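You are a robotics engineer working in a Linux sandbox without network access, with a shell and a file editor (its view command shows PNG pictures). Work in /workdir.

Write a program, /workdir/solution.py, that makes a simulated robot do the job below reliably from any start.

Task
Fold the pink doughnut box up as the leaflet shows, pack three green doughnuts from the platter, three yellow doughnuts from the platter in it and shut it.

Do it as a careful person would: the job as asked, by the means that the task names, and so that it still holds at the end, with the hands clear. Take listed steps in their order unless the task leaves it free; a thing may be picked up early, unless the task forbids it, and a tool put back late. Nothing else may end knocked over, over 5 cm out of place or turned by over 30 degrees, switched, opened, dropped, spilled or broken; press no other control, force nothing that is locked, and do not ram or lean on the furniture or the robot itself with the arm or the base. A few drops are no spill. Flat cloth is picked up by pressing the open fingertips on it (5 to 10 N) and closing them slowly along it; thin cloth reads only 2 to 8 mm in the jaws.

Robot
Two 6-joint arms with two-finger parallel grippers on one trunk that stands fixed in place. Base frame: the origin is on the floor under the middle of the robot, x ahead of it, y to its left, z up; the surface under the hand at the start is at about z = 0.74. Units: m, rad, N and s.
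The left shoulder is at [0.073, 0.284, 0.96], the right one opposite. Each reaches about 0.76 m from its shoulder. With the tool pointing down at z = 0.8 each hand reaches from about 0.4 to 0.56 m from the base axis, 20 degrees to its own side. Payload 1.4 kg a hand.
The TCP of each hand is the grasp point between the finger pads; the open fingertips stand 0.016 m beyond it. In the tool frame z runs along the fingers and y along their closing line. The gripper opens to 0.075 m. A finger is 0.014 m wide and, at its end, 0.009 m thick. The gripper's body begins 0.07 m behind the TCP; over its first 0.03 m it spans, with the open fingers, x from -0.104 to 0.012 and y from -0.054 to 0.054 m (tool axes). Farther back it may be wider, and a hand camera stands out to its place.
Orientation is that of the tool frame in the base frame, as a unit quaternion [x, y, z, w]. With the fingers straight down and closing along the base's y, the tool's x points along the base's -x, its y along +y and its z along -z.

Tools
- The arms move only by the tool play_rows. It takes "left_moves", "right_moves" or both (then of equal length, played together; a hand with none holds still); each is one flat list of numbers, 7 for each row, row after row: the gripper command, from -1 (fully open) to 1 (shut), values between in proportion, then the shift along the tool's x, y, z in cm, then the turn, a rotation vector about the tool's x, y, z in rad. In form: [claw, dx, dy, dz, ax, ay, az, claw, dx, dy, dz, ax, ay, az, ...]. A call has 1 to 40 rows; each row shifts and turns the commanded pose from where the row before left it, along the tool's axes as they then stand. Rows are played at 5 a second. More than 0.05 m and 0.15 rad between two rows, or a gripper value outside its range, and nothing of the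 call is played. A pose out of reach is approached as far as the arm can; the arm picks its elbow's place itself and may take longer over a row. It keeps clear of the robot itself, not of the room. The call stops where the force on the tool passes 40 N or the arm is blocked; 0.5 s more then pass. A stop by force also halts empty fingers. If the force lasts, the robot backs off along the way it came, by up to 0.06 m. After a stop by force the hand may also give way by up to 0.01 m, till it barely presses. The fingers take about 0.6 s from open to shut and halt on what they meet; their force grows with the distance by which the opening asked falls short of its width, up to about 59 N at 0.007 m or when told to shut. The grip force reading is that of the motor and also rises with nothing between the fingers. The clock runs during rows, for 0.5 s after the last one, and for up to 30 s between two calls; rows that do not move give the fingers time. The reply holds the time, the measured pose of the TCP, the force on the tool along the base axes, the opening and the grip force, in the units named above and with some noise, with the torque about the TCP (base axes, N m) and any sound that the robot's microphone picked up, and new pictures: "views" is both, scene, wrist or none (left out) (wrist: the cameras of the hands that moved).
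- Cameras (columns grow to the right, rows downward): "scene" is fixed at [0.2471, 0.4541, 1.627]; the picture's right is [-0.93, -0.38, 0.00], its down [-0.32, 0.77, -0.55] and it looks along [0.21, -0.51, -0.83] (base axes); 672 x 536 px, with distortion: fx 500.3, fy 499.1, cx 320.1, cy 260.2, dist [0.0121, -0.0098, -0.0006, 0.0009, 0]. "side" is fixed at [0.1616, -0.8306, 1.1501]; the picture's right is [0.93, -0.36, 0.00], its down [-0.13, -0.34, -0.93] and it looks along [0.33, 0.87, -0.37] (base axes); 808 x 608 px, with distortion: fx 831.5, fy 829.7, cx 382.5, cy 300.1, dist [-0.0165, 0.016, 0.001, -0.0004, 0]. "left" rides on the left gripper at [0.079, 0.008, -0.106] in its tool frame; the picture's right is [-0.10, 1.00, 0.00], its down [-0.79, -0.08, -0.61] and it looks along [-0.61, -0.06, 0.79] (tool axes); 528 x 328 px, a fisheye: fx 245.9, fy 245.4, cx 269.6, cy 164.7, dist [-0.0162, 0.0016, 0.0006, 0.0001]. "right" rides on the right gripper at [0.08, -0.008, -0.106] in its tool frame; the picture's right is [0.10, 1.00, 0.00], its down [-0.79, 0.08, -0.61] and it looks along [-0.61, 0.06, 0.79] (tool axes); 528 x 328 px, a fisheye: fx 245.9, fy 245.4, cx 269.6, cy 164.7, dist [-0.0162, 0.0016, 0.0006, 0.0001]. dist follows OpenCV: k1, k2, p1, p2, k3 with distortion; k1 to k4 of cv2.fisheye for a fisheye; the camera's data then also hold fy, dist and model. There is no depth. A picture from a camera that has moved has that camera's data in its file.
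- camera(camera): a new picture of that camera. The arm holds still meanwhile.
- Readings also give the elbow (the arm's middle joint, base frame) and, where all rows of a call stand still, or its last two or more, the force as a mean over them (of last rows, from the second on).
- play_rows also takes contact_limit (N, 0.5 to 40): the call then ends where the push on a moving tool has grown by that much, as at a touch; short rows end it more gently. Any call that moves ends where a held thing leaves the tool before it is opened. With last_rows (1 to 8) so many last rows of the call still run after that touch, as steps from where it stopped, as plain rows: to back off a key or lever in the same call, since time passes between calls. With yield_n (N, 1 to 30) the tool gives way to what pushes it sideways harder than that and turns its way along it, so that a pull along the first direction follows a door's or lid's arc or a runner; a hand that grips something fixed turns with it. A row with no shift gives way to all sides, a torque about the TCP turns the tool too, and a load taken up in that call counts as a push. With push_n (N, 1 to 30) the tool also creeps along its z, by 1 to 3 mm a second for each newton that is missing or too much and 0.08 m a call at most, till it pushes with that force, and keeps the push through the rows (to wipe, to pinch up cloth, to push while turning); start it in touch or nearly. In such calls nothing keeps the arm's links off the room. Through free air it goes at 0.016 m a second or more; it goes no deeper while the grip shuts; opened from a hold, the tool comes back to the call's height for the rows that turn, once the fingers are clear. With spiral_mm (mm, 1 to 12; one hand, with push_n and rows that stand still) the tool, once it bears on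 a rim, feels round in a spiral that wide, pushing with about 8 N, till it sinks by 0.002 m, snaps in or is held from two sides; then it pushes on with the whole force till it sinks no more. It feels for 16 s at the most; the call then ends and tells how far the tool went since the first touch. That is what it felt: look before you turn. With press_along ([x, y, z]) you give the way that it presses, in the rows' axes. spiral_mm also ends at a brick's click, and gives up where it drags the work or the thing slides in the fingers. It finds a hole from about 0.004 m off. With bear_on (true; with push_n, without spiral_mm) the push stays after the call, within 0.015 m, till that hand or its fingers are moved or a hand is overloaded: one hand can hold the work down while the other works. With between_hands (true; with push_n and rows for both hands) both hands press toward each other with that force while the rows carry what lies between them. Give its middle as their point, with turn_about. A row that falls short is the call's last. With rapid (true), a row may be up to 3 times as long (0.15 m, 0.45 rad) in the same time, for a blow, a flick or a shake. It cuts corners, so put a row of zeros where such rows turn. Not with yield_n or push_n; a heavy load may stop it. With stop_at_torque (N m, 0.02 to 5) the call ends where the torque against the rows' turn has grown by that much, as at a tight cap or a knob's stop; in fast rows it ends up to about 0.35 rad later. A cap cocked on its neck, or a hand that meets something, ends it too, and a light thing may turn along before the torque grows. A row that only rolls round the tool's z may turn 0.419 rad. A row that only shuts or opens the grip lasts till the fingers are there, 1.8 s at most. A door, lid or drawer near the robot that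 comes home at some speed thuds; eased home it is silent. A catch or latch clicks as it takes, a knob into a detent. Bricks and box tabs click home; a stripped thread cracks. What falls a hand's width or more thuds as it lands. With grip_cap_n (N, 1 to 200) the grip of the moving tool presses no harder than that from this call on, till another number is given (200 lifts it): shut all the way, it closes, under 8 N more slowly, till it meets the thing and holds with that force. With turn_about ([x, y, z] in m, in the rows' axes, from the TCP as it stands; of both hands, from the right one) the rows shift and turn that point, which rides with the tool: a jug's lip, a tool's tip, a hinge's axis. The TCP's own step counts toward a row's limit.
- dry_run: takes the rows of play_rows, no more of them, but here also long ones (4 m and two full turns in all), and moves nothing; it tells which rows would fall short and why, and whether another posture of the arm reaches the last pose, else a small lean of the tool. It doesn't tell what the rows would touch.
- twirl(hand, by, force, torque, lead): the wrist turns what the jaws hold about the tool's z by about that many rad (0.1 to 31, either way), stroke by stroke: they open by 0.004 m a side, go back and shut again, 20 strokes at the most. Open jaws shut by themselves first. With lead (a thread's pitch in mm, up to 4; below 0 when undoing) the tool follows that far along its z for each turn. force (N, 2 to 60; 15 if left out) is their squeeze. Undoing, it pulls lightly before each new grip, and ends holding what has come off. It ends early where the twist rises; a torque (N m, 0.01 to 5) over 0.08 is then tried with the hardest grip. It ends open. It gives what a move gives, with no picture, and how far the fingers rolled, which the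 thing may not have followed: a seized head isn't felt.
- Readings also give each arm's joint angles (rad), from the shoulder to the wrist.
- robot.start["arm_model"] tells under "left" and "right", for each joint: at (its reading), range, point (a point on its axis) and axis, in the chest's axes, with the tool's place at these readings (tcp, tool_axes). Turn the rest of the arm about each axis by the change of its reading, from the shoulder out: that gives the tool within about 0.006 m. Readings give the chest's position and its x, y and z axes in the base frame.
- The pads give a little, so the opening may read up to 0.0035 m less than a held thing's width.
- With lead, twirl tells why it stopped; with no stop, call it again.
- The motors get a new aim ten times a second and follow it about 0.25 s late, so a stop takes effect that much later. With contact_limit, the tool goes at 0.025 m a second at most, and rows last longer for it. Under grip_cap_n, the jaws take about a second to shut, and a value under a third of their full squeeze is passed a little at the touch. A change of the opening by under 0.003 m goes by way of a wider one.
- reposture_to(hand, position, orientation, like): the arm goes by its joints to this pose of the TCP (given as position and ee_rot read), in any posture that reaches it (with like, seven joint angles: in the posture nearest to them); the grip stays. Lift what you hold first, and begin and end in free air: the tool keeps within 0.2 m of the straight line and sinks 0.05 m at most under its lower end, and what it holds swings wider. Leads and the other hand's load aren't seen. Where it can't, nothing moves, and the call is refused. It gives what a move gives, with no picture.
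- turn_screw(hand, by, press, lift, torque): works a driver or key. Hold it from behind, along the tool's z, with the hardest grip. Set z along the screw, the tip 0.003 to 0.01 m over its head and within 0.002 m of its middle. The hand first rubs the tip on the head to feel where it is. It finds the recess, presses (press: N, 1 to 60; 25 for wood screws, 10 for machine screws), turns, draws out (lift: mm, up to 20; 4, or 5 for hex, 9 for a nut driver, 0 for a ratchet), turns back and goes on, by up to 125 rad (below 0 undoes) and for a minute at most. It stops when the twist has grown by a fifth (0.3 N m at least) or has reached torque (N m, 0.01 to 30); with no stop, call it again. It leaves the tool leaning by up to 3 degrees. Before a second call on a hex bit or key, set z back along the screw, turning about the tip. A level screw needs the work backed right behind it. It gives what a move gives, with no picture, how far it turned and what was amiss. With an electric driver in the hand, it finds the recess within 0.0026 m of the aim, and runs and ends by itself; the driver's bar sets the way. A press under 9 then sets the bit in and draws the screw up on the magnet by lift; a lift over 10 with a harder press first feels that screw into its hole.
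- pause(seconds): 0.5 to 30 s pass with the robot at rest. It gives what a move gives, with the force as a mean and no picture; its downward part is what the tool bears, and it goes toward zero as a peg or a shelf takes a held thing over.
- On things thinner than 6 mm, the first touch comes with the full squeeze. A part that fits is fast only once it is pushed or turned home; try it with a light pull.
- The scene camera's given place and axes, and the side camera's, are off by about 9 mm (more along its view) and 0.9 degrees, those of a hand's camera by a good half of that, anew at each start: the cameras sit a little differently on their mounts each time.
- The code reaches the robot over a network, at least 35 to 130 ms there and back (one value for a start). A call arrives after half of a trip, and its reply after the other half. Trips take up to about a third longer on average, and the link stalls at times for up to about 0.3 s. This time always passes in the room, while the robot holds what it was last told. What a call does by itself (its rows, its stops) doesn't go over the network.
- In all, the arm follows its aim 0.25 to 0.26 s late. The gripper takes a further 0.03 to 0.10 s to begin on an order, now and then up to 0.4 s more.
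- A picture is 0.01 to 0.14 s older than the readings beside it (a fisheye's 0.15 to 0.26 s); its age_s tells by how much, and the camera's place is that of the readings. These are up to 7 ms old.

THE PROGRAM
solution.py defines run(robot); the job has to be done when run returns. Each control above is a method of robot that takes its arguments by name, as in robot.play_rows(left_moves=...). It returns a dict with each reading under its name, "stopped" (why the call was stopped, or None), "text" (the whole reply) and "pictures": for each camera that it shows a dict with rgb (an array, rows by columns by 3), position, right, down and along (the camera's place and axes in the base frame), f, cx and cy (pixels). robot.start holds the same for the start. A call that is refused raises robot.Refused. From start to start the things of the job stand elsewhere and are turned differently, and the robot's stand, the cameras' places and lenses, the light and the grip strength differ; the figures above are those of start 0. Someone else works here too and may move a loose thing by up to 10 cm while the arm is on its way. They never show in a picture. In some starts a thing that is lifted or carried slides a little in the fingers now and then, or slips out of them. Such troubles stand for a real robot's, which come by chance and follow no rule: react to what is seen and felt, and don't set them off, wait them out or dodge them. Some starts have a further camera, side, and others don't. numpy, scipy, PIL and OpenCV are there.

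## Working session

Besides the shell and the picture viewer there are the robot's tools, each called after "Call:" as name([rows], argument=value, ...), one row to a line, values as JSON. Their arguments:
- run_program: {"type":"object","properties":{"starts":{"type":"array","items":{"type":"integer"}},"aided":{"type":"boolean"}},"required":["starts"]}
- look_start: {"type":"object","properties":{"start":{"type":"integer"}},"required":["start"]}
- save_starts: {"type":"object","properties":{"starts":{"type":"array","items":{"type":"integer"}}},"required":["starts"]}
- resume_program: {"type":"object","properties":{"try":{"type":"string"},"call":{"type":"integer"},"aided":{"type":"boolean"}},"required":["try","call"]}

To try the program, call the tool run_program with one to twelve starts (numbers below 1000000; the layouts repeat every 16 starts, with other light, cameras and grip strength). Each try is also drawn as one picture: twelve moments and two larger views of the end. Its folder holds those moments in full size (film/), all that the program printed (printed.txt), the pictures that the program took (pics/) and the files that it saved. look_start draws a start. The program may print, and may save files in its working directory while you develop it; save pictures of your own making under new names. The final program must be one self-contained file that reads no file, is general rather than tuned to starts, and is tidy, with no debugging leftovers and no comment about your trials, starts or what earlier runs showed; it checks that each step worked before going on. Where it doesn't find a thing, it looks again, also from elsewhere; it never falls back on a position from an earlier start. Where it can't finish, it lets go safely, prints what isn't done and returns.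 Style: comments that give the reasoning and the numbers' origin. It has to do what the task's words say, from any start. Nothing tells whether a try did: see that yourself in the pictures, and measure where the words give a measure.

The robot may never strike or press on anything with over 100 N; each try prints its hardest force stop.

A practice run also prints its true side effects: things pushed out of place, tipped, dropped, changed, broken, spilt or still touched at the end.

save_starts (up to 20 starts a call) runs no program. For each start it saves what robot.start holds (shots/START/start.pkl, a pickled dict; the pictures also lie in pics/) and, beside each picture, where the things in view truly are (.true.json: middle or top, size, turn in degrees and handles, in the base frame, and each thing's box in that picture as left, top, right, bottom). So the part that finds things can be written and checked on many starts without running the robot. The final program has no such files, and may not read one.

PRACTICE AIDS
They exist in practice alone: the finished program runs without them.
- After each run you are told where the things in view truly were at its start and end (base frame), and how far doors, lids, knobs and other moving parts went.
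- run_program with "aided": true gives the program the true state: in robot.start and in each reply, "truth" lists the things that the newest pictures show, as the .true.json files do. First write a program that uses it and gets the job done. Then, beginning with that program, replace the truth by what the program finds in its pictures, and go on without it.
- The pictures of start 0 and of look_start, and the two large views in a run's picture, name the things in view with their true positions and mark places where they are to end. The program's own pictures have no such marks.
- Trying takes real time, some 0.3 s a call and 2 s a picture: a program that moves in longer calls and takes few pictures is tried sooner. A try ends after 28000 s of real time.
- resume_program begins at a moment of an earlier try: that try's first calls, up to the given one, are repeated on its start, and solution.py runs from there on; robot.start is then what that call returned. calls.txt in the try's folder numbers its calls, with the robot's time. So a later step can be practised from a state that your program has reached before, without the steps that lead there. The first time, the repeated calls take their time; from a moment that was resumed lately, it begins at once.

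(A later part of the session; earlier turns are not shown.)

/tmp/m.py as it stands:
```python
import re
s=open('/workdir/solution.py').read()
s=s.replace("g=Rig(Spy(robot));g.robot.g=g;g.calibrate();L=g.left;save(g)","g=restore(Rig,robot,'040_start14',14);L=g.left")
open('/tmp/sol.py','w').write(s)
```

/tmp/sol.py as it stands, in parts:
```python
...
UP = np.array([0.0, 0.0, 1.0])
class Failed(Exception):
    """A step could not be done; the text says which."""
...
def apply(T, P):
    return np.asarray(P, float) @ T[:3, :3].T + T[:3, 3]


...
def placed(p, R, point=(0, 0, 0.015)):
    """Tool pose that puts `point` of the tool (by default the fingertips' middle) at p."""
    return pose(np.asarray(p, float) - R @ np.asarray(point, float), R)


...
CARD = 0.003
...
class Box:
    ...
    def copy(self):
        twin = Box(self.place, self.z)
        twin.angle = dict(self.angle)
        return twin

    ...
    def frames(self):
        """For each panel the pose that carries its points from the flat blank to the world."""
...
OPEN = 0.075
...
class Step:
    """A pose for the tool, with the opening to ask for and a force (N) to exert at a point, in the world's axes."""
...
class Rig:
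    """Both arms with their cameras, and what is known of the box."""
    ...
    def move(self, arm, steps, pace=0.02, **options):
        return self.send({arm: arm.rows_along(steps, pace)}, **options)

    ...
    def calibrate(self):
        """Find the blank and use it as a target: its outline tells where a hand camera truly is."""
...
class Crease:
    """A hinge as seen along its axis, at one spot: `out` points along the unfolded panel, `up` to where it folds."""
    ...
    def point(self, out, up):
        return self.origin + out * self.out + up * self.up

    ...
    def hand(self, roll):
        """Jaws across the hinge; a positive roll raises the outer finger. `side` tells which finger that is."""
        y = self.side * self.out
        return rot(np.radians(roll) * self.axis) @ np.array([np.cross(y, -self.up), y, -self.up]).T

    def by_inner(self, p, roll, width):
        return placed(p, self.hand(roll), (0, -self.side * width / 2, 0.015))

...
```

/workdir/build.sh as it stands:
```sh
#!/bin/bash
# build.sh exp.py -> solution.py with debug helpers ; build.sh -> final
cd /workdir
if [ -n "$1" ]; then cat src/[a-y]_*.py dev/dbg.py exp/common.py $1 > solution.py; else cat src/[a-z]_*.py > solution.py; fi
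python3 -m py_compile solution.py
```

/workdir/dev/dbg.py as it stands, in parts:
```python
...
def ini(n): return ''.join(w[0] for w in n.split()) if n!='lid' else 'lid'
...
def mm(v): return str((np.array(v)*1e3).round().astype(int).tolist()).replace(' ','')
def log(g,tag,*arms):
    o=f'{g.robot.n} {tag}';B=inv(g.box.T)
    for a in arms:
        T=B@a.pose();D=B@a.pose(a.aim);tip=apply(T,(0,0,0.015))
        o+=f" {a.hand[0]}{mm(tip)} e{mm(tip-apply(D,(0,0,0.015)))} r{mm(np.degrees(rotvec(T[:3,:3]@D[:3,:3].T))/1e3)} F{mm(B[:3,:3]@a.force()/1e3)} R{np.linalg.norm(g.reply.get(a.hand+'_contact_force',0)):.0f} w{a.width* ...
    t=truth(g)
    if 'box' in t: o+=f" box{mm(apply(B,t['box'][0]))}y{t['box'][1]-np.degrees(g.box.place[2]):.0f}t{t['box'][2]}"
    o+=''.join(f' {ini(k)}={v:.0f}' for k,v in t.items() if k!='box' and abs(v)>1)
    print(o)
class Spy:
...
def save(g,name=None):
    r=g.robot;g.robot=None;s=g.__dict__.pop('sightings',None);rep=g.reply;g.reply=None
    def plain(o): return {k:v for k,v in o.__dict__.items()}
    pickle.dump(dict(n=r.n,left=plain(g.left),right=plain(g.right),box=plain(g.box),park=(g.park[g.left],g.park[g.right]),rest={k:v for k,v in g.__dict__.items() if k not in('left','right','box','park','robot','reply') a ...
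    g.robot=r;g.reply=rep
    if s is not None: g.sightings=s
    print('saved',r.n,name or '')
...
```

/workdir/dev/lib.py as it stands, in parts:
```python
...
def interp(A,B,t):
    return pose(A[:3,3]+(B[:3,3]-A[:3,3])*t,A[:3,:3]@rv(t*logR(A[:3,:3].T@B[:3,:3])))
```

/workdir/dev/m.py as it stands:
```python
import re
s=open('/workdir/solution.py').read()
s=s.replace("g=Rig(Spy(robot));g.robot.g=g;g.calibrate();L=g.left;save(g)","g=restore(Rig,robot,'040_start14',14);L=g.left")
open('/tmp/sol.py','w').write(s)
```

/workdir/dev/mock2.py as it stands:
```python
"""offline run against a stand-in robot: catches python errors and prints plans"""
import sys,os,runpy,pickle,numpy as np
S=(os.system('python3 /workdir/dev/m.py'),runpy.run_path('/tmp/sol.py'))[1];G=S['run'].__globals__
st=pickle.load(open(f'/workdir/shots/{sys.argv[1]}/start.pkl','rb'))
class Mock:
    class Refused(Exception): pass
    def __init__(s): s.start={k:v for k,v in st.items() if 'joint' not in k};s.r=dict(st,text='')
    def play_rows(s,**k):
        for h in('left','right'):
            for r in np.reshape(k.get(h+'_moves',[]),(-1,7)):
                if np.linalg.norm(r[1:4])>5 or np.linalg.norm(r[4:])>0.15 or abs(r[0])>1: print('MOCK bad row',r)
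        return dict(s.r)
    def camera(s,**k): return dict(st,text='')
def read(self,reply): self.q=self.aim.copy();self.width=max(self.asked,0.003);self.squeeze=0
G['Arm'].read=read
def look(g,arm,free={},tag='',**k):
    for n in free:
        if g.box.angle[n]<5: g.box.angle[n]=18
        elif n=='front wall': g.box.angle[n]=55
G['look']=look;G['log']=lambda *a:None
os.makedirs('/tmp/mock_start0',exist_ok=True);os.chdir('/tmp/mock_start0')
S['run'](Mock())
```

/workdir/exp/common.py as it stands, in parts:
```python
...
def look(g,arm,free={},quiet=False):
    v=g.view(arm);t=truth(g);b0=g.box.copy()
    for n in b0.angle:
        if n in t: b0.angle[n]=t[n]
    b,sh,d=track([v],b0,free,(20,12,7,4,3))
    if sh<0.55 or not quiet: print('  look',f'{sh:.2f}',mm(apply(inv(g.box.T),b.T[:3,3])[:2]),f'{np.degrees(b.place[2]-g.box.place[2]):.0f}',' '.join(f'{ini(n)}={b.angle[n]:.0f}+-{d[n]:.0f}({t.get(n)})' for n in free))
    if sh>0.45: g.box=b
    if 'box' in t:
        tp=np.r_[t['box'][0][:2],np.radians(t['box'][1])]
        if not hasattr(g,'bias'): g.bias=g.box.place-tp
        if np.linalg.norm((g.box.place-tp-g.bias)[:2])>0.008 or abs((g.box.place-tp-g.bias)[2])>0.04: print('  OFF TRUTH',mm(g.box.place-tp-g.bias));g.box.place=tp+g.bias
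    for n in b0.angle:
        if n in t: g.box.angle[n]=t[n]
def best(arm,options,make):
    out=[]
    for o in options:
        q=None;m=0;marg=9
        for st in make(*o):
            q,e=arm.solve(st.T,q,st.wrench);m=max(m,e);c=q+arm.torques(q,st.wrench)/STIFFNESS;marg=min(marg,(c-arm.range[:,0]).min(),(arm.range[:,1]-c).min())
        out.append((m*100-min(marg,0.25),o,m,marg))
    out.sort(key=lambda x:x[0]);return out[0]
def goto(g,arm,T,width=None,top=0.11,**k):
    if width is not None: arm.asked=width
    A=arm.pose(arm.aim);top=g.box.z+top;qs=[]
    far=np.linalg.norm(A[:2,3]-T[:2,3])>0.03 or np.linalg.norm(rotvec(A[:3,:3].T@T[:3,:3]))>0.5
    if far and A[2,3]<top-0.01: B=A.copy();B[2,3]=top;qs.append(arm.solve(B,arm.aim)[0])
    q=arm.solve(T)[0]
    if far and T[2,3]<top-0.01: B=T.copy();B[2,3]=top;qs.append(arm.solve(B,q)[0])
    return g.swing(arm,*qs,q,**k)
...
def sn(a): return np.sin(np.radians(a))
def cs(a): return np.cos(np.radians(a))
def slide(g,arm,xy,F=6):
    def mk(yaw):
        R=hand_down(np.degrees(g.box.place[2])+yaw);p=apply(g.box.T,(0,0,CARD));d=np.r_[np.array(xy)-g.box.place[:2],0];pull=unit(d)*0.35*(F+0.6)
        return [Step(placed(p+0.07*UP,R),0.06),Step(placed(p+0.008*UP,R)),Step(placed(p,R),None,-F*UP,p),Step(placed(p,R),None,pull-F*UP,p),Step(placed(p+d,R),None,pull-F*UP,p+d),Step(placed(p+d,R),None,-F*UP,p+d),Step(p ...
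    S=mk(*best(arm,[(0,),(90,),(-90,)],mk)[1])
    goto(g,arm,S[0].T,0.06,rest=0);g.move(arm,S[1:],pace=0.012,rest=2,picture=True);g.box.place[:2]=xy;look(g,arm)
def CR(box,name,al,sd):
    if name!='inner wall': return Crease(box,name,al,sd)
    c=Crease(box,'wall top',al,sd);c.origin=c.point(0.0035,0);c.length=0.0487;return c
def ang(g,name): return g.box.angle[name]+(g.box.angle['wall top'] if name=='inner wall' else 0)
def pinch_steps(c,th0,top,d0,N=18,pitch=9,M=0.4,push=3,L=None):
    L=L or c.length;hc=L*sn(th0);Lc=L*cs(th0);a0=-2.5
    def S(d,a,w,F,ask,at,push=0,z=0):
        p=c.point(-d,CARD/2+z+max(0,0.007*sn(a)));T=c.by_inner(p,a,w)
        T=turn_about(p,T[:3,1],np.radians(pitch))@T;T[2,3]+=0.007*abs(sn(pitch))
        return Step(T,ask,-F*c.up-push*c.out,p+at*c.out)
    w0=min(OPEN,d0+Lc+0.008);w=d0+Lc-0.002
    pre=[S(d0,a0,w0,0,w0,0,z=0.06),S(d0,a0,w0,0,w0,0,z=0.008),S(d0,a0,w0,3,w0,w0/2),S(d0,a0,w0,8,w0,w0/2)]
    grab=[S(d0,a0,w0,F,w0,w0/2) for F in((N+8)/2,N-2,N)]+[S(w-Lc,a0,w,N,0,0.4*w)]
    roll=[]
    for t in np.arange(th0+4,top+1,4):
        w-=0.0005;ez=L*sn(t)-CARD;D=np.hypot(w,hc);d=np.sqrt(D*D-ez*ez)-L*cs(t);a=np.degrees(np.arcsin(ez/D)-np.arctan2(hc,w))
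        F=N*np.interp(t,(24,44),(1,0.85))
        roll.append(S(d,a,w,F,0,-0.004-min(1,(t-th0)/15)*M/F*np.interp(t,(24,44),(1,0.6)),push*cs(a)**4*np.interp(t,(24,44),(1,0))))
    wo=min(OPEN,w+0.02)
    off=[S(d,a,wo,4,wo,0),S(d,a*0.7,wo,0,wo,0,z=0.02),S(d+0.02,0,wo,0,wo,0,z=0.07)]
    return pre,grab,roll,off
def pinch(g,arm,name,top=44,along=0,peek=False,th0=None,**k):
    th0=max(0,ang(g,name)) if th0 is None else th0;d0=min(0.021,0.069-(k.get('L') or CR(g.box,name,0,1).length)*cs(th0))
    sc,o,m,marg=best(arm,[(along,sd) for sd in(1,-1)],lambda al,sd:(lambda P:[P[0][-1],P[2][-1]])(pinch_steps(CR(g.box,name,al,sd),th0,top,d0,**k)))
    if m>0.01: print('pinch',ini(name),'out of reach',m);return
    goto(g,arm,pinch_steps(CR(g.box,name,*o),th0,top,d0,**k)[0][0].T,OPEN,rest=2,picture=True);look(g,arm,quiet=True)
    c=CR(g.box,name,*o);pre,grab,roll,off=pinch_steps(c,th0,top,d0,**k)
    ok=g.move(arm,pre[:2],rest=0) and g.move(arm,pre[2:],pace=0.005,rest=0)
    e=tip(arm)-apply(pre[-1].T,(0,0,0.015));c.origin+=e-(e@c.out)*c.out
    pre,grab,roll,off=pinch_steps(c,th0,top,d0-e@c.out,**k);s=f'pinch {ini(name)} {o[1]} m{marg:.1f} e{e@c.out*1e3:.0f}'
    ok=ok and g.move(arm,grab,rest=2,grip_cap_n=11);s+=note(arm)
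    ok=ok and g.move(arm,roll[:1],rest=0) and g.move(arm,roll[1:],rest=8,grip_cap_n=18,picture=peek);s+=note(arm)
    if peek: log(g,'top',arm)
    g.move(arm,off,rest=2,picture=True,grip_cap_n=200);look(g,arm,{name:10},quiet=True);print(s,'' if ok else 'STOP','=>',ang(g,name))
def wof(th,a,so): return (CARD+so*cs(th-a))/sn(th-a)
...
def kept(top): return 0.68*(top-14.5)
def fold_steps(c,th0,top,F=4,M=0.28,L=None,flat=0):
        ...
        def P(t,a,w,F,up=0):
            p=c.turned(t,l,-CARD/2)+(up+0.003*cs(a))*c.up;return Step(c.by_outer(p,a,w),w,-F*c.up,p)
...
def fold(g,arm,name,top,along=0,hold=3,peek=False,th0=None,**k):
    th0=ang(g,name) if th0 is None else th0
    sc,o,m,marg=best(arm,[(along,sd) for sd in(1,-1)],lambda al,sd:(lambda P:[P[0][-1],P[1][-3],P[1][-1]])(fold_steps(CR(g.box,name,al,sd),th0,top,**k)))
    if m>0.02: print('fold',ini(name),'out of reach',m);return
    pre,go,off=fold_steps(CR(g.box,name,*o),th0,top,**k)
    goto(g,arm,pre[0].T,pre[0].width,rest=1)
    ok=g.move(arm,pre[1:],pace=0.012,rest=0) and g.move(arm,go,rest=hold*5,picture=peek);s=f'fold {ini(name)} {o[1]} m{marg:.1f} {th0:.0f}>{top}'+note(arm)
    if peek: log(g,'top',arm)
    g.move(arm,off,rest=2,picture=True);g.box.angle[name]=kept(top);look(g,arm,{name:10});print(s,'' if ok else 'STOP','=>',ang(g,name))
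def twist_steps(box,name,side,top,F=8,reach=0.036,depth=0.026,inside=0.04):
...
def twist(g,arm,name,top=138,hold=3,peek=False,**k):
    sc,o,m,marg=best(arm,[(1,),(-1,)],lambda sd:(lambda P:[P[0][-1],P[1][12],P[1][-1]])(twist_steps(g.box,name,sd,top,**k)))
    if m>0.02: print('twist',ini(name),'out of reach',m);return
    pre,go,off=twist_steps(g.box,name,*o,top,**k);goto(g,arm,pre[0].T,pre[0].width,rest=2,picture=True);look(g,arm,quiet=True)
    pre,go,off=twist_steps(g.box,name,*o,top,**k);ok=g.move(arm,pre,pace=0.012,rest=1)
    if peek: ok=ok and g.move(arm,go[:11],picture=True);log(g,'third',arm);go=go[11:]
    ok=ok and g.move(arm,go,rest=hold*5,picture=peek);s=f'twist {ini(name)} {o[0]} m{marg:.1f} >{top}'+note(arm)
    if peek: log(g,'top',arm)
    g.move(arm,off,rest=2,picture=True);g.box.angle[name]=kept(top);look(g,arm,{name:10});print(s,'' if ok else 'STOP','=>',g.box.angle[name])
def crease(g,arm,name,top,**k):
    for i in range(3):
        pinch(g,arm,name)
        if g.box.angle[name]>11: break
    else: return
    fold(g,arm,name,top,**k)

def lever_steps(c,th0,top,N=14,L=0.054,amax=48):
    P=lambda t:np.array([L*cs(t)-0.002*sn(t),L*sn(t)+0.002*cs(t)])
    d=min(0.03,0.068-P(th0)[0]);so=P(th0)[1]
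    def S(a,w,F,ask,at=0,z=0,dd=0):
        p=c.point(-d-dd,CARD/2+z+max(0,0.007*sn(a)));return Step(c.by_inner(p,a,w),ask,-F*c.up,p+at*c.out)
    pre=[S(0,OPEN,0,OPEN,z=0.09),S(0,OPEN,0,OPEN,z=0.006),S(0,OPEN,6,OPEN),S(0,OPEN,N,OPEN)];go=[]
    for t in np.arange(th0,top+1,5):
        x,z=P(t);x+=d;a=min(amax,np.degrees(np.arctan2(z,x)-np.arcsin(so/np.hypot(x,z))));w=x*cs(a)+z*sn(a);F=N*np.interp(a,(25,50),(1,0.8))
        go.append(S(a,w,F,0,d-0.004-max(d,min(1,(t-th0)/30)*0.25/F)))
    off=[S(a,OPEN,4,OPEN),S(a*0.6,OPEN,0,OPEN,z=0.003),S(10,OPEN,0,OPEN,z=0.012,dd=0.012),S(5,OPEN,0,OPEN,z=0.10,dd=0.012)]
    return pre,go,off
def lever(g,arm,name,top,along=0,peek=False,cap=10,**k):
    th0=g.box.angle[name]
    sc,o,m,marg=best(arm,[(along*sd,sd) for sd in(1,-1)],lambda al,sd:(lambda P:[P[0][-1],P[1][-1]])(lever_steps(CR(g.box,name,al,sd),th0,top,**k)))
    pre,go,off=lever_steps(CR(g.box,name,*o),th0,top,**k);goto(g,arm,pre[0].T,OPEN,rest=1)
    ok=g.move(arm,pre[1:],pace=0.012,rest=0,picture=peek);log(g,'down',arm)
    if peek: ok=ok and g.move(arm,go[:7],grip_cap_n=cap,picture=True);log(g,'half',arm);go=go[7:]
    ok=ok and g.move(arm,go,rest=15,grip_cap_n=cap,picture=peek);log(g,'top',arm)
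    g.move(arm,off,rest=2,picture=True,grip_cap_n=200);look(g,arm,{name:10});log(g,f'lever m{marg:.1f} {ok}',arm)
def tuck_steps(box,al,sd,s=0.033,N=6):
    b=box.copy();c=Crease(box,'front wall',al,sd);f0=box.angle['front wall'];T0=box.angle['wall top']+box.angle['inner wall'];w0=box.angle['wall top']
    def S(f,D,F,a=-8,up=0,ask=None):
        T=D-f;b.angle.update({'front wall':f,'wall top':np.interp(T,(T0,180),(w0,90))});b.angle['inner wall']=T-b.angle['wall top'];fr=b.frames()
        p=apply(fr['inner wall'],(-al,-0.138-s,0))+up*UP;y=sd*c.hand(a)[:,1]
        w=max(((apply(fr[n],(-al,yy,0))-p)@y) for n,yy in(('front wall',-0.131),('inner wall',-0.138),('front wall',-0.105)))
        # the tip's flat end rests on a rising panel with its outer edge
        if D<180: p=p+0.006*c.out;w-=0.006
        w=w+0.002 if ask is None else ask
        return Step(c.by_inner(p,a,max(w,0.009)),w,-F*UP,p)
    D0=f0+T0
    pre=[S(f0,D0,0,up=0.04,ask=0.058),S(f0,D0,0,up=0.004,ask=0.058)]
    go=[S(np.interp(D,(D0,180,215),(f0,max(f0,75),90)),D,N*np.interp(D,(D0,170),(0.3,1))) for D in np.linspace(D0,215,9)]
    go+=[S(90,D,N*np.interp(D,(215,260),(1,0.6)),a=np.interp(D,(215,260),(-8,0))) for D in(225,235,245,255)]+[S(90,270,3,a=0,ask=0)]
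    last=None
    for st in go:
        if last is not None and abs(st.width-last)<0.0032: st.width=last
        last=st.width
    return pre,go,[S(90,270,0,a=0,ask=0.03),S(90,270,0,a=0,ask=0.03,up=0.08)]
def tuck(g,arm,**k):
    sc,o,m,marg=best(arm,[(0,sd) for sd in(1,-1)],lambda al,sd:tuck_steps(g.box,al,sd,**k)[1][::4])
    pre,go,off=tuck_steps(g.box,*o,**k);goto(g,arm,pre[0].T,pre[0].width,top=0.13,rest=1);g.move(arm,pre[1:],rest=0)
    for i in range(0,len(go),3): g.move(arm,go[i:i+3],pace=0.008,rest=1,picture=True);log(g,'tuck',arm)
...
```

```bash
cd /workdir; python3 - <<'E'
s=open('exp/common.py').read()
s=s.replace("""    sc,o,m,marg=best(arm,[(along,sd) for sd in(1,-1)],lambda al,sd:(lambda P:[P[0][-1],P[1][-3],P[1][-1]])(fold_steps(CR(g.box,name,al,sd),th0,top,**k)))
    if m>0.02: print('fold',ini(name),'out of reach',m);return
""","""    for top in range(top,100,-4):
        sc,o,m,marg=best(arm,[(along,sd) for sd in(1,-1)],lambda al,sd:(lambda P:[P[0][-1],P[1][-3],P[1][-1]])(fold_steps(CR(g.box,name,al,sd),th0,top,**k)))
        if m<0.001 and marg>0.03: break
    else: raise Failed(f'fold {name} out of reach {m}')
""")
s=s.replace("if m>0.01: print('pinch',ini(name),'out of reach',m);return","if m>0.01: raise Failed(f'pinch {name} out of reach {m}')")
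s=s.replace("if m>0.02: print('twist',ini(name),'out of reach',m);return","if m>0.005: raise Failed(f'twist {name} out of reach {m}')")
s=s.replace("""        if g.box.angle[name]>11: break
    else: return
""","""        if g.box.angle[name]>11: break
    else: raise Failed(name)
""")
s=s.replace("""        if np.linalg.norm((g.box.place-tp-g.bias)[:2])>0.008""","""        if np.linalg.norm(b0.place[:2]-tp[:2]-g.bias[:2])>0.07: raise Failed('box ran away')
        if np.linalg.norm((g.box.place-tp-g.bias)[:2])>0.008""")
s+='''
def carry(g,arm,name,place,along=0):
    place=np.array(place,float);p0=g.box.place.copy();b=g.box.copy();th=b.angle[name]
    if np.linalg.norm(place[:2]-p0[:2])<0.008 and abs(place[2]-p0[2])<0.05: return
    def mk(sd):
        def S(t,ask,up=0,out=0):
            b.place=p0+t*(place-p0);c=Crease(b,name,along,sd);return Step(placed(c.point(out,c.length-0.022+up),c.hand(0)),ask)
        o=0.04*cs(th)
        return [S(0,0.04,0.06,o),S(0,0.04,0,o),S(0,0,0,o),S(0,0,0,o/2),S(0,0)]+[S(t,0,0.002) for t in np.linspace(0,1,5)]+[S(1,0),S(1,0.04,0,o/2),S(1,0.04,0,o),S(1,0.04,0.06,o)]
    sc,o,m,marg=best(arm,[(1,),(-1,)],lambda sd:mk(sd)[1::4])
    if m>0.005: raise Failed(f'carry out of reach {m}')
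    S=mk(*o);goto(g,arm,S[0].T,0.04,rest=0);ok=g.move(arm,S[1:],pace=0.012,rest=2,picture=True);g.box.place=place;look(g,arm,quiet=True)
    print('carry',mm(g.box.place-place),'' if ok else 'STOP')
'''
open('exp/common.py','w').write(s)
E
cat > exp/e6.py <<'E'
def run(robot):
    g=Rig(Spy(robot));g.robot.g=g;g.calibrate();L=g.left;save(g)
    try: work(g,L)
    except Failed as e: print('FAILED',e)
def work(g,L):
    x0=g.box.place[0];A=(0.365,0.26,0);B=(0.40,0.23,0)
    slide(g,L,A[:2])
    crease(g,L,'far side',135);carry(g,L,'far side',A)
    crease(g,L,'far wing',138)
    for n in('far front ear','far back ear'): twist(g,L,n,F=6,inside=0.05)
    carry(g,L,'far side',B)
    crease(g,L,'near side',135);crease(g,L,'near wing',138);crease(g,L,'lid flap',150)
    for n in('near front ear','near back ear'): twist(g,L,n,F=6,inside=0.05)
    save(g);carry(g,L,'far side',(0.40,0.30,0))
    for i in range(2):
        pinch(g,L,'inner wall',top=56,peek=True,M=0.3)
        if ang(g,'inner wall')>10: break
    fold(g,L,'inner wall',140,peek=True,flat=178,M=0.2);log(g,'folded',L)
    pinch(g,L,'front wall',top=48,peek=True,L=0.055,th0=2);log(g,'pinched',L)
    if g.box.angle['front wall']<10: return
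    lever(g,L,'front wall',100,peek=True)
    tuck(g,L);save(g)
E
python3 - <<'E'
s=open('/workdir/dev/dbg.py').read()
s=s.replace("""    o+=''.join(f' {ini(k)}={v:.0f}' for k,v in t.items() if k!='box' and abs(v)>1)""","""    last=g.__dict__.setdefault('last',{})
    for k,v in t.items():
        if k!='box' and abs(v-last.get(k,0))>2.5: o+=f' {ini(k)}={v:.0f}';last[k]=v""")
open('/workdir/dev/dbg.py','w').write(s)
E
./build.sh exp/e6.py; python3 dev/mock2.py 14 2>&1 | cut -c1-150
```

```text
pinch fs -1 m0.6 e-0 [w3 g0 F18] [w3 g0 F11]  => 18
fold fs -1 m0.4 18>135 [w3 g0 F1]  => 81.94000000000001
carry [0,0,0] 
pinch fw 1 m0.3 e-0 [w3 g0 F19] [w3 g0 F17]  => 18
fold fw -1 m0.5 18>138 [w3 g0 F2]  => 83.98
twist ffe 1 m0.2 >138 [w3 g0 F7]  => 83.98
twist fbe -1 m0.5 >138 [w3 g0 F6]  => 83.98
carry [0,0,0] 
pinch ns 1 m0.4 e0 [w3 g0 F17] [w3 g0 F15]  => 18
fold ns 1 m0.1 18>135 [w3 g0 F3]  => 81.94000000000001
pinch nw 1 m0.5 e0 [w3 g0 F20] [w3 g0 F16]  => 18
fold nw -1 m0.1 18>134 [w3 g0 F2]  => 81.26
pinch lf 1 m0.5 e-0 [w3 g0 F17] [w3 g0 F11]  => 18
fold lf 1 m0.5 18>150 [w3 g0 F3]  => 92.14
twist nfe 1 m0.7 >138 [w3 g0 F4]  => 83.98
twist nbe -1 m0.5 >138 [w3 g0 F4]  => 83.98
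saved 95 
carry [0,0,0] 
pinch iw -1 m0.6 e0 [w3 g0 F19] [w3 g0 F12]  => 18.0
fold iw -1 m0.8 18>140 [w42 g0 F17]  => 85.34
pinch fw -1 m0.7 e0 [w3 g0 F20] [w3 g0 F12]  => 18
saved 129 
```

Call:
run_program(starts=[12,14], aided=true)

```text
start 12: the program ran to its end; ended at 190 s after 50 calls; force stops 0; side effects: none; picture: runs/043_start12/film.png
truly, at the start (base frame, m): pink doughnut box middle [0.399, 0.234, 0.741], turned -7.0 degrees; green doughnut middle [0.421, -0.054, 0.755], turned 114.0 degrees; pink doughnut box inside top [0.399, 0.236, 0.743], turned -7.0 degrees; green doughnut middle [0.448, -0.207, 0.755], turned -170.0 degrees; green doughnut middle [0.511, -0.117, 0.755], turned 43.0 degrees; yellow doughnut middle [0.525, -0.193, 0.755], turned -99.0 degrees; yellow doughnut middle [0.435, -0.13, 0.755], turned -28.0 degrees; yellow doughnut middle [0.498, -0.04, 0.755], turned -175.0 degrees; platter middle [0.473, -0.124, 0.746], turned 10.0 degrees; pink doughnut box left front ear middle [0.254, 0.143, 0.741], turned to -0.0 degrees (shut 90.0, open 0.0); pink doughnut box front wall middle [0.386, 0.129, 0.741], turned to -0.0 degrees (shut 90.0, open 0.0); pink doughnut box left side middle [0.266, 0.25, 0.741], turned to 0.0 degrees (shut 90.0, open 0.0); pink doughnut box wall top middle [0.383, 0.101, 0.741], turned to -0.0 degrees (shut 90.0, open 0.0); pink doughnut box inner wall middle [0.38, 0.074, 0.741], turned to -0.0 degrees (shut 90.0, open 0.0); pink doughnut box left back ear middle [0.278, 0.355, 0.741], turned to 0.0 degrees (shut 90.0, open 0.0); pink doughnut box back wall middle [0.411, 0.34, 0.741], turned to -0.0 degrees (shut 90.0, open 0.0)
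truly, at the end (base frame, m): pink doughnut box middle [0.279, 0.246, 0.742], turned -6.0 degrees; green doughnut middle [0.433, -0.059, 0.755], turned 112.0 degrees; pink doughnut box inside top [0.279, 0.247, 0.743], turned -6.0 degrees; green doughnut middle [0.455, -0.213, 0.755], turned -172.0 degrees; green doughnut middle [0.521, -0.125, 0.755], turned 42.0 degrees; yellow doughnut middle [0.532, -0.202, 0.755], turned -101.0 degrees; yellow doughnut middle [0.444, -0.136, 0.755], turned -30.0 degrees; yellow doughnut middle [0.509, -0.047, 0.755], turned -176.0 degrees; pink doughnut box right back ear middle [0.382, 0.322, 0.774], turned to 71.0 degrees (shut 90.0, open 0.0); pink doughnut box right side middle [0.396, 0.233, 0.764], turned to 68.0 degrees (shut 90.0, open 0.0); pink doughnut box back wall middle [0.29, 0.351, 0.742], turned to -0.0 degrees (shut 90.0, open 0.0); pink doughnut box right lid wing middle [0.409, 0.444, 0.76], turned to 77.9 degrees (shut 90.0, open 0.0); pink doughnut box right front ear middle [0.362, 0.147, 0.774], turned to 66.9 degrees (shut 90.0, open 0.0); pink doughnut box lid middle [0.301, 0.452, 0.741], turned to 0.0 degrees (shut 90.0, open 0.0); pink doughnut box front wall middle [0.268, 0.14, 0.742], turned to 0.2 degrees (shut 90.0, open 0.0); pink doughnut box left back ear middle [0.157, 0.365, 0.742], turned to 0.1 degrees (shut 90.0, open 0.0)
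truly, parts that move: pink doughnut box left front ear turns from 90 (shut) to 0 (open) degrees: -0 at the start, -0 to 0.2 on the way, 0.2 at the end; pink doughnut box front wall turns from 90 (shut) to 0 (open) degrees: -0 at the start, -0 to 0.4 on the way, 0.2 at the end; pink doughnut box left side turns from 90 (shut) to 0 (open) degrees: 0 at the start, 0 to 0.2 on the way, 0.2 at the end; pink doughnut box wall top turns from 90 (shut) to 0 (open) degrees: -0 at the start, -0 to 0.6 on the way, 0.5 at the end; pink doughnut box inner wall turns from 90 (shut) to 0 (open) degrees: -0 at the start, -0 to 0.1 on the way, 0.1 at the end; pink doughnut box left back ear turns from 90 (shut) to 0 (open) degrees: 0 at the start, 0 to 0.3 on the way, 0.1 at the end; pink doughnut box back wall turns from 90 (shut) to 0 (open) degrees: -0 at the start, -0.1 to 0.1 on the way, -0 at the end; pink doughnut box left lid wing turns from 90 (shut) to 0 (open) degrees: 0 at the start, 0 to 0.3 on the way, 0.3 at the end
saved 14 
  look 1.00 [13,-8] -2 
pinch fs -1 m0.6 e-3 [w71 g8 F18] [w32 g0 F8]  => 18.1
  look 0.95 [5,2] -0 fs=77+-1(76.5)
fold fs 1 m0.5 18>135 [w2 g55 F5]  => 76.5
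carry [-5,1,-4] 
pinch fw -1 m0.4 e-4 [w67 g11 F18] [w19 g0 F10]  => 16.5
  look 0.91 [1,5] 0 fw=79+-1(78.1)
fold fw -1 m0.5 16>138 [w2 g11 F3]  => 78.1
  look 0.00 [0,0] 0 ffe=67+-10(67.4)
  OFF TRUTH [30,60,-530]
twist ffe 1 m0.2 >138 [w2 g55 F6]  => 67.4
  OFF TRUTH [1,-8,-3]
  look 0.00 [0,0] 0 fbe=71+-10(71.0)
FAILED box ran away

start 14: the program ran to its end; ended at 410 s after 116 calls; force stops 0; side effects: none; picture: runs/043_start14/film.png
truly, at the start (base frame, m): pink doughnut box middle [0.449, 0.243, 0.741], turned -5.0 degrees; green doughnut middle [0.445, -0.131, 0.755], turned -69.0 degrees; pink doughnut box inside top [0.449, 0.245, 0.743], turned -5.0 degrees; green doughnut middle [0.385, -0.039, 0.755], turned 78.0 degrees; green doughnut middle [0.537, -0.07, 0.755], turned 2.0 degrees; yellow doughnut middle [0.522, -0.147, 0.755], turned 73.0 degrees; yellow doughnut middle [0.369, -0.115, 0.755], turned 149.0 degrees; yellow doughnut middle [0.461, -0.055, 0.755], turned -140.0 degrees; pink doughnut box left front ear middle [0.307, 0.148, 0.741], turned to -0.0 degrees (shut 90.0, open 0.0); pink doughnut box left side middle [0.316, 0.255, 0.741], turned to 0.0 degrees (shut 90.0, open 0.0); pink doughnut box front wall middle [0.44, 0.138, 0.741], turned to -0.0 degrees (shut 90.0, open 0.0); pink doughnut box wall top middle [0.437, 0.11, 0.741], turned to -0.0 degrees (shut 90.0, open 0.0); pink doughnut box inner wall middle [0.435, 0.083, 0.741], turned to -0.0 degrees (shut 90.0, open 0.0); platter middle [0.453, -0.093, 0.746], turned -102.0 degrees; pink doughnut box left back ear middle [0.326, 0.361, 0.741], turned to 0.0 degrees (shut 90.0, open 0.0); pink doughnut box back wall middle [0.459, 0.349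, 0.741], turned to -0.0 degrees (shut 90.0, open 0.0)
truly, at the end (base frame, m): pink doughnut box middle [0.401, 0.365, 0.742], turned 5.0 degrees; green doughnut middle [0.445, -0.131, 0.755], turned -69.0 degrees; pink doughnut box inside top [0.401, 0.367, 0.743], turned 5.0 degrees; green doughnut middle [0.385, -0.039, 0.755], turned 78.0 degrees; green doughnut middle [0.537, -0.07, 0.755], turned 2.0 degrees; yellow doughnut middle [0.522, -0.147, 0.755], turned 73.0 degrees; yellow doughnut middle [0.369, -0.115, 0.755], turned 149.0 degrees; yellow doughnut middle [0.461, -0.055, 0.755], turned -140.0 degrees; pink doughnut box front wall middle [0.41, 0.259, 0.742], turned to 0.8 degrees (shut 90.0, open 0.0); pink doughnut box wall top middle [0.412, 0.232, 0.743], turned to 8.2 degrees (shut 90.0, open 0.0); pink doughnut box left front ear middle [0.321, 0.273, 0.772], turned to 76.1 degrees (shut 90.0, open 0.0); pink doughnut box inner wall middle [0.414, 0.208, 0.756], turned to 21.7 degrees (shut 90.0, open 0.0); pink doughnut box right front ear middle [0.498, 0.287, 0.774], turned to 73.6 degrees (shut 90.0, open 0.0); pink doughnut box left side middle [0.286, 0.356, 0.765], turned to 75.7 degrees (shut 90.0, open 0.0); pink doughnut box right side middle [0.517, 0.375, 0.765], turned to 71.9 degrees (shut 90.0, open 0.0); pink doughnut box left back ear middle [0.305, 0.442, 0.772], turned to 76.7 degrees (shut 90.0, open 0.0)
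truly, parts that move: pink doughnut box left front ear turns from 90 (shut) to 0 (open) degrees: -0 at the start, -1.1 to 135.7 on the way, 76.1 at the end; pink doughnut box left side turns from 90 (shut) to 0 (open) degrees: 0 at the start, 0 to 135.2 on the way, 75.7 at the end; pink doughnut box front wall turns from 90 (shut) to 0 (open) degrees: -0 at the start, -3.5 to 1 on the way, 0.8 at the end; pink doughnut box wall top turns from 90 (shut) to 0 (open) degrees: -0 at the start, -0.1 to 14.2 on the way, 8.2 at the end; pink doughnut box inner wall turns from 90 (shut) to 0 (open) degrees: -0 at the start, -0.1 to 77 on the way, 21.7 at the end; pink doughnut box left back ear turns from 90 (shut) to 0 (open) degrees: 0 at the start, -1.1 to 137.2 on the way, 76.7 at the end; pink doughnut box back wall turns from 90 (shut) to 0 (open) degrees: -0 at the start, -0.2 to 0.1 on the way, 0 at the end; pink doughnut box left lid wing turns from 90 (shut) to 0 (open) degrees: 0 at the start, 0 to 134.2 on the way, 75.4 at the end
saved 14 
  look 1.00 [24,-9] -4 
pinch fs -1 m0.6 e-2 [w69 g10 F18] [w22 g0 F8]  => 13.4
  look 0.94 [3,1] -0 fs=76+-1(76.0)
fold fs -1 m0.5 13>135 [w2 g51 F3]  => 76.0
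carry [-2,-2,-4] 
pinch fw 1 m0.3 e-3 [w68 g7 F18] [w17 g0 F12]  => 11.9
  look 0.88 [1,2] -0 fw=78+-1(77.8)
fold fw -1 m0.5 12>138 [w2 g51 F3]  => 77.8
  look 0.84 [5,11] -5 ffe=81+-3(73.5)
twist ffe 1 m0.2 >138 [w2 g51 F7]  => 73.5
  look 0.86 [11,-20] 9 fbe=72+-2(70.6)
twist fbe -1 m0.2 >138 [w2 g51 F7]  => 70.6
carry [-1,0,1] 
pinch ns 1 m0.4 e4 [w63 g14 F20] [w40 g13 F12]  => 17.6
  look 0.73 [0,1] 0 ns=76+-1(75.8)
fold ns 1 m0.1 18>135 [w2 g14 F4]  => 75.8
pinch nw 1 m0.5 e3 [w59 g11 F22] [w35 g6 F14]  => 19.6
  look 0.95 [-3,1] -0 nw=76+-1(75.5)
fold nw -1 m0.1 20>134 [w2 g24 F3]  => 75.5
pinch lf 1 m0.5 e1 [w62 g10 F17] [w24 g0 F8]  => 19.7
  look 0.97 [7,0] 1 lf=86+-0(85.3)
fold lf 1 m0.5 20>150 [w2 g13 F3]  => 85.3
  look 0.48 [12,1] 4 nfe=77+-10(76.7)
  OFF TRUTH [17,1,46]
twist nfe 1 m0.7 >138 [w2 g51 F1]  => 76.7
  look 0.51 [-3,11] -2 
  OFF TRUTH [-3,11,-26]
  look 0.35 [9,-5] 2 nbe=78+-10(77.5)
twist nbe -1 m0.3 >138 [w2 g51 F0]  => 77.5
saved 95 
carry [-1,-5,2] 
  TXT 103 stopped in row 18 (left hand): the held thing left the tool; the commanded pose is now the measured one
103 top l[-1,-149,24] e[0,0,0] r[0,0,0] F[0,0,0] R1 w33.9 g0 box[-2,5,2]y1t0 wt=11 nfe=76 ffe=124 ns=76 fs=69 nbe=77
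pinch iw -1 m0.6 e1 [w68 g13 F20] [w34 g0 F0] STOP => 11.4
108 top l[4,-79,4] e[4,-6,-3] r[0,-1,0] F[1,-2,15] R17 w41.6 g0 box[0,42,3]y-0t0 iw=77 ffe=70
  look 0.66 [3,46] -1 iw=64+-8(62.4)
fold iw -1 m0.8 11>140 [w42 g0 F15]  => 76.6
109 folded l[-1,-155,114] e[-1,-2,-1] r[1,-1,-1] F[1,1,-5] R2 w41.6 g0 box[-5,8,2]y1t0 iw=62 wt=14 ffe=66
115 top l[7,-83,9] e[6,13,-21] r[4,-4,-4] F[-2,2,5] R11 w0.0 g22 box[-1,4,2]y4t0 wt=8 iw=22 ffe=99
pinch fw -1 m0.7 e-1 [w63 g5 F19] [w0 g22 F5]  => 0.8
116 pinched l[-5,-86,78] e[3,1,0] r[1,-1,-1] F[0,1,-3] R2 w75.0 g0 box[-4,7,3]y1t0 ffe=74 fs=72
```

```bash
cd /workdir
python3 - <<'E'
s=open('exp/common.py').read()
s=s.replace("c=Crease(box,'wall top',al,sd);c.origin=c.point(0.0035,0);c.length=0.0487;return c","c=Crease(box,'wall top',al,sd);c.length=0.052;return c")
s=s.replace("def pinch_steps(c,th0,top,d0,N=18,pitch=9,M=0.4,push=3,L=None):","def pinch_steps(c,th0,top,d0,N=18,pitch=9,M=0.4,push=3,L=None,over=0):")
s=s.replace("w0=min(OPEN,d0+Lc+0.008);w=d0+Lc-0.002","w0=min(OPEN,d0+Lc+over+0.008);w=d0+Lc-0.002")
s=s.replace("d0=min(0.021,0.069-(k.get('L') or CR(g.box,name,0,1).length)*cs(th0))","d0=min(0.021,0.069-k.get('over',0)-(k.get('L') or CR(g.box,name,0,1).length)*cs(th0))")
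s=s.replace("sc,o,m,marg=best(arm,[(along,sd) for sd in(1,-1)],lambda al,sd:(lambda P:[P[0][-1],P[2][-1]])","sc,o,m,marg=best(arm,[(along*sd,sd) for sd in(1,-1)],lambda al,sd:(lambda P:[P[0][-1],P[2][-1]])")
a=s.index("def lever_steps");b=s.index("def tuck_steps")
s=s[:a]+'''def lever_steps(c,th0,top,N=15,L=None,amax=48,dmax=0.021,over=0,M=0.28):
    L=L or c.length
    P=lambda t:np.array([L*cs(t)+0.0015*sn(t),L*sn(t)-0.0015*cs(t)-CARD/2])
    d=min(dmax,0.069-P(th0)[0]-over);so=P(th0)[1]+0.002
    def S(a,w,F,ask,at=0,z=0,dd=0):
        p=c.point(-d-dd,CARD/2+z+max(0,0.007*sn(a)));return Step(c.by_inner(p,a,w),ask,-F*c.up,p+at*c.out)
    w0=min(OPEN,d+P(th0)[0]+over+0.008)
    pre=[S(0,w0,0,w0,z=0.09),S(0,w0,0,w0,z=0.006),S(0,w0,6,w0),S(0,w0,N,w0)];go=[]
    for t in np.arange(th0,top+1,5):
        x,z=P(t);x+=d;a=np.clip(np.degrees(np.arctan2(z,x)-np.arcsin((so+np.interp(t,(35,90),(0,0.012)))/np.hypot(x,z))),0,amax);w=x*cs(a)+z*sn(a);F=N*np.interp(a,(25,50),(1,0.8))
        go.append(S(a,w,F,0,d-max(d+0.002,min(1,(t-th0)/20)*M/F)))
    off=[S(a,OPEN,4,OPEN),S(a*0.7,OPEN,0,OPEN,z=0.003),S(12,OPEN,0,OPEN,z=0.012,dd=0.008),S(8,OPEN,0,OPEN,z=0.10,dd=0.008)]
    return pre,go,off
def lever(g,arm,name,top,along=0,peek=False,cap=12,**k):
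    th0=ang(g,name)
    sc,o,m,marg=best(arm,[(along*sd,sd) for sd in(1,-1)],lambda al,sd:(lambda P:[P[0][-1],P[1][-1]])(lever_steps(CR(g.box,name,al,sd),th0,top,**k)))
    pre,go,off=lever_steps(CR(g.box,name,*o),th0,top,**k);goto(g,arm,pre[0].T,pre[0].width,rest=1)
    ok=g.move(arm,pre[1:],pace=0.012,rest=0)
    if peek:
        for i in range(2): ok=ok and g.move(arm,go[:6],grip_cap_n=cap,picture=True);log(g,f'part{(i+1)*30+th0-5:.0f}',arm);go=go[6:]
    ok=ok and g.move(arm,go,rest=15,grip_cap_n=cap,picture=peek);log(g,'top',arm)
    g.move(arm,off,rest=2,picture=True,grip_cap_n=200);look(g,arm,quiet=True);log(g,f'lever m{marg:.1f} {ok}',arm)
'''+s[b:]
a=s.index("def tuck_steps");b=s.index("def carry")
s=s[:a]+'''def tuck_steps(box,al,sd,N=7):
    b=box.copy();c=Crease(box,'front wall',al,sd);f0,w0,i0=(box.angle[n] for n in('front wall','wall top','inner wall'));D0=f0+w0+i0
    def S(D,F,up=0,ask=None):
        f=np.interp(D,(D0,max(D0+20,175)),(f0,90));wt=min(90,D-f-i0);b.angle.update({'front wall':f,'wall top':wt,'inner wall':D-f-wt});fr=b.frames()['inner wall']
        s=np.interp(D,(180,215,260),(0.041 if D0>140 else 0.045,0.036,0.03));a=np.interp(D,(215,260),(-6,0))
        p=apply(fr,(-al,-0.138-s,0))+up*UP
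        # on a rising panel the middle of the tip's flat end takes the edge; on a falling one its inner edge pushes
        p=p+c.out*np.interp(D,(175,195),(0.005,0))
        w=max(0.009,(c.point(0.0015,0)-p)@c.out+np.interp(D,(180,240),(0.022,0.004)),0.05 if D<180 else 0) if ask is None else max(ask,0.009)
        return Step(c.by_inner(p,a,w),w if ask is None else ask,-F*UP,p)
    pre=[S(D0,0,up=0.04),S(D0,0,up=0.006),S(D0,2)]
    go=[S(D,np.interp(D,(D0,D0+15,215,260),(3,N,N,N*0.6))) for D in np.linspace(D0,260,15)[1:]]+[S(270,3,ask=0)]
    last=None
    for st in go:
        if last is not None and abs(st.width-last)<0.0032: st.width=last
        last=st.width
    return pre,go,[S(270,0,ask=0.03),S(270,0,ask=0.03,up=0.08)]
def tuck(g,arm,along=-0.02,**k):
    sc,o,m,marg=best(arm,[(along*sd,sd) for sd in(1,-1)],lambda al,sd:tuck_steps(g.box,al,sd,**k)[1][::4])
    pre,go,off=tuck_steps(g.box,*o,**k);goto(g,arm,pre[0].T,pre[0].width,top=0.13,rest=1);g.move(arm,pre[1:],pace=0.008,rest=0)
    for i in range(0,len(go),3): g.move(arm,go[i:i+3],pace=0.008,rest=1 if i<12 else 5,picture=True);log(g,'tuck',arm)
    g.move(arm,off,rest=2,picture=True);look(g,arm,quiet=True);log(g,'end',arm)
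'''+s[b:]
s=s.replace("look(g,arm,{name:10});print(s,'' if ok else 'STOP','=>',ang(g,name))","look(g,arm,{name:10},quiet=True);print(s,'' if ok else 'STOP','=>',ang(g,name))")
s=s.replace("g.box.angle[name]=kept(top);look(g,arm,{name:10});print(s,'' if ok else 'STOP','=>',g.box.angle[name])","g.box.angle[name]=kept(top);p0=g.box.place.copy();look(g,arm,{name:10},quiet=True);print(s,'' if ok else 'STOP','=>',g.box.angle[name],'moved',mm(g.box.place-p0))")
s=s.replace("if sh<0.55 or not quiet:","if sh<0.3 or not quiet:")
open('exp/common.py','w').write(s)
E
cat > exp/e6.py <<'E'
def run(robot):
    g=Rig(Spy(robot));g.robot.g=g;g.calibrate();L=g.left;save(g)
    try: work(g,L)
    except Failed as e: print('FAILED',e)
def work(g,L):
    x0=g.box.place[0];A=(0.365,0.26,0);B=(0.40,0.26,0);tw=dict(F=10,inside=0.07)
    slide(g,L,A[:2])
    crease(g,L,'far side',135)
    for n in('far front ear','far back ear'): twist(g,L,n,**tw)
    carry(g,L,'far side',B)
    crease(g,L,'near side',135)
    for n in('near front ear','near back ear'): twist(g,L,n,**tw)
    carry(g,L,'far side',(0.40,0.30,0));save(g)
    for i in range(3):
        pinch(g,L,'inner wall',top=50,M=0.3,along=-0.035)
        if ang(g,'inner wall')>10: break
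    lever(g,L,'inner wall',136,along=-0.035,peek=True);save(g)
    for i in range(3):
        pinch(g,L,'front wall',top=48,peek=True,L=0.0515,th0=0,over=max(0,0.05*cs(ang(g,'inner wall')+g.box.angle['front wall'])),along=-0.035);log(g,'pinched',L)
        if g.box.angle['front wall']>10: break
    else: return
    lever(g,L,'front wall',98,L=0.0505,along=-0.035,peek=True);save(g)
    tuck(g,L);save(g)
E
./build.sh exp/e6.py; sed -i "s/elif n=='front wall': g.box.angle\[n\]=55/elif n=='front wall': g.box.angle[n]=55;g.box.angle['wall top']=72/" dev/mock2.py; python3 dev/mock2.py 14 2>&1 | cut -c1-150 | tail -8
```

```text
    return self.send({arm: arm.rows_along(steps, pace)}, **options)
                           ~~~~~~~~~~~~~~^^^^^^^^^^^^^
  File "/tmp/sol.py", line 505, in rows_along
    count = int(max(np.linalg.norm(step.T[:3, 3] - A[:3, 3]) / pace, np.linalg.norm(step.wrench - before) / 5,
            ~~~^^^^^^^^^^^^^^^^^^^^^^^^^^^^^^^^^^^^^^^^^^^^^^^^^^^^^^^^^^^^^^^^^^^^^^^^^^^^^^^^^^^^^^^^^^^^^^^
                    np.linalg.norm(rotvec(A[:3, :3].T @ step.T[:3, :3])) / 0.12)) + 1
                    ^^^^^^^^^^^^^^^^^^^^^^^^^^^^^^^^^^^^^^^^^^^^^^^^^^^^^^^^^^^^^
ValueError: cannot convert float NaN to integer
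```

```bash
cd /workdir; python3 - <<'E'
s=open('exp/common.py').read()
s=s.replace("np.arcsin((so+np.interp(t,(35,90),(0,0.012)))/np.hypot(x,z))","np.arcsin(min(0.95,(so+np.interp(t,(35,90),(0,0.012)))/np.hypot(x,z)))")
open('exp/common.py','w').write(s)
s=open('dev/mock2.py').read()
s=s.replace("G['look']=look;","lv=G['lever']\ndef lever(g,arm,name,top,**k):\n    lv(g,arm,name,top,**k);g.box.angle['wall top' if name=='inner wall' else name]=0.63*(top-14.5);g.box.angle['inner wall']=0\nG['lever']=lever;G['look']=look;")
open('dev/mock2.py','w').write(s)
E
./build.sh exp/e6.py;python3 dev/mock2.py 14 2>&1 | cut -c1-150 | tail -8
```

```text
twist nbe -1 m0.5 >138 [w3 g0 F6]  => 83.98 moved [0,0,0]
carry [0,0,0] 
saved 62 
pinch iw -1 m0.7 e0 [w3 g0 F19] [w3 g0 F13]  => 18.0
saved 75 
pinch fw -1 m0.8 e0 [w3 g0 F18] [w3 g0 F12]  => 18
saved 88 
saved 96 
```

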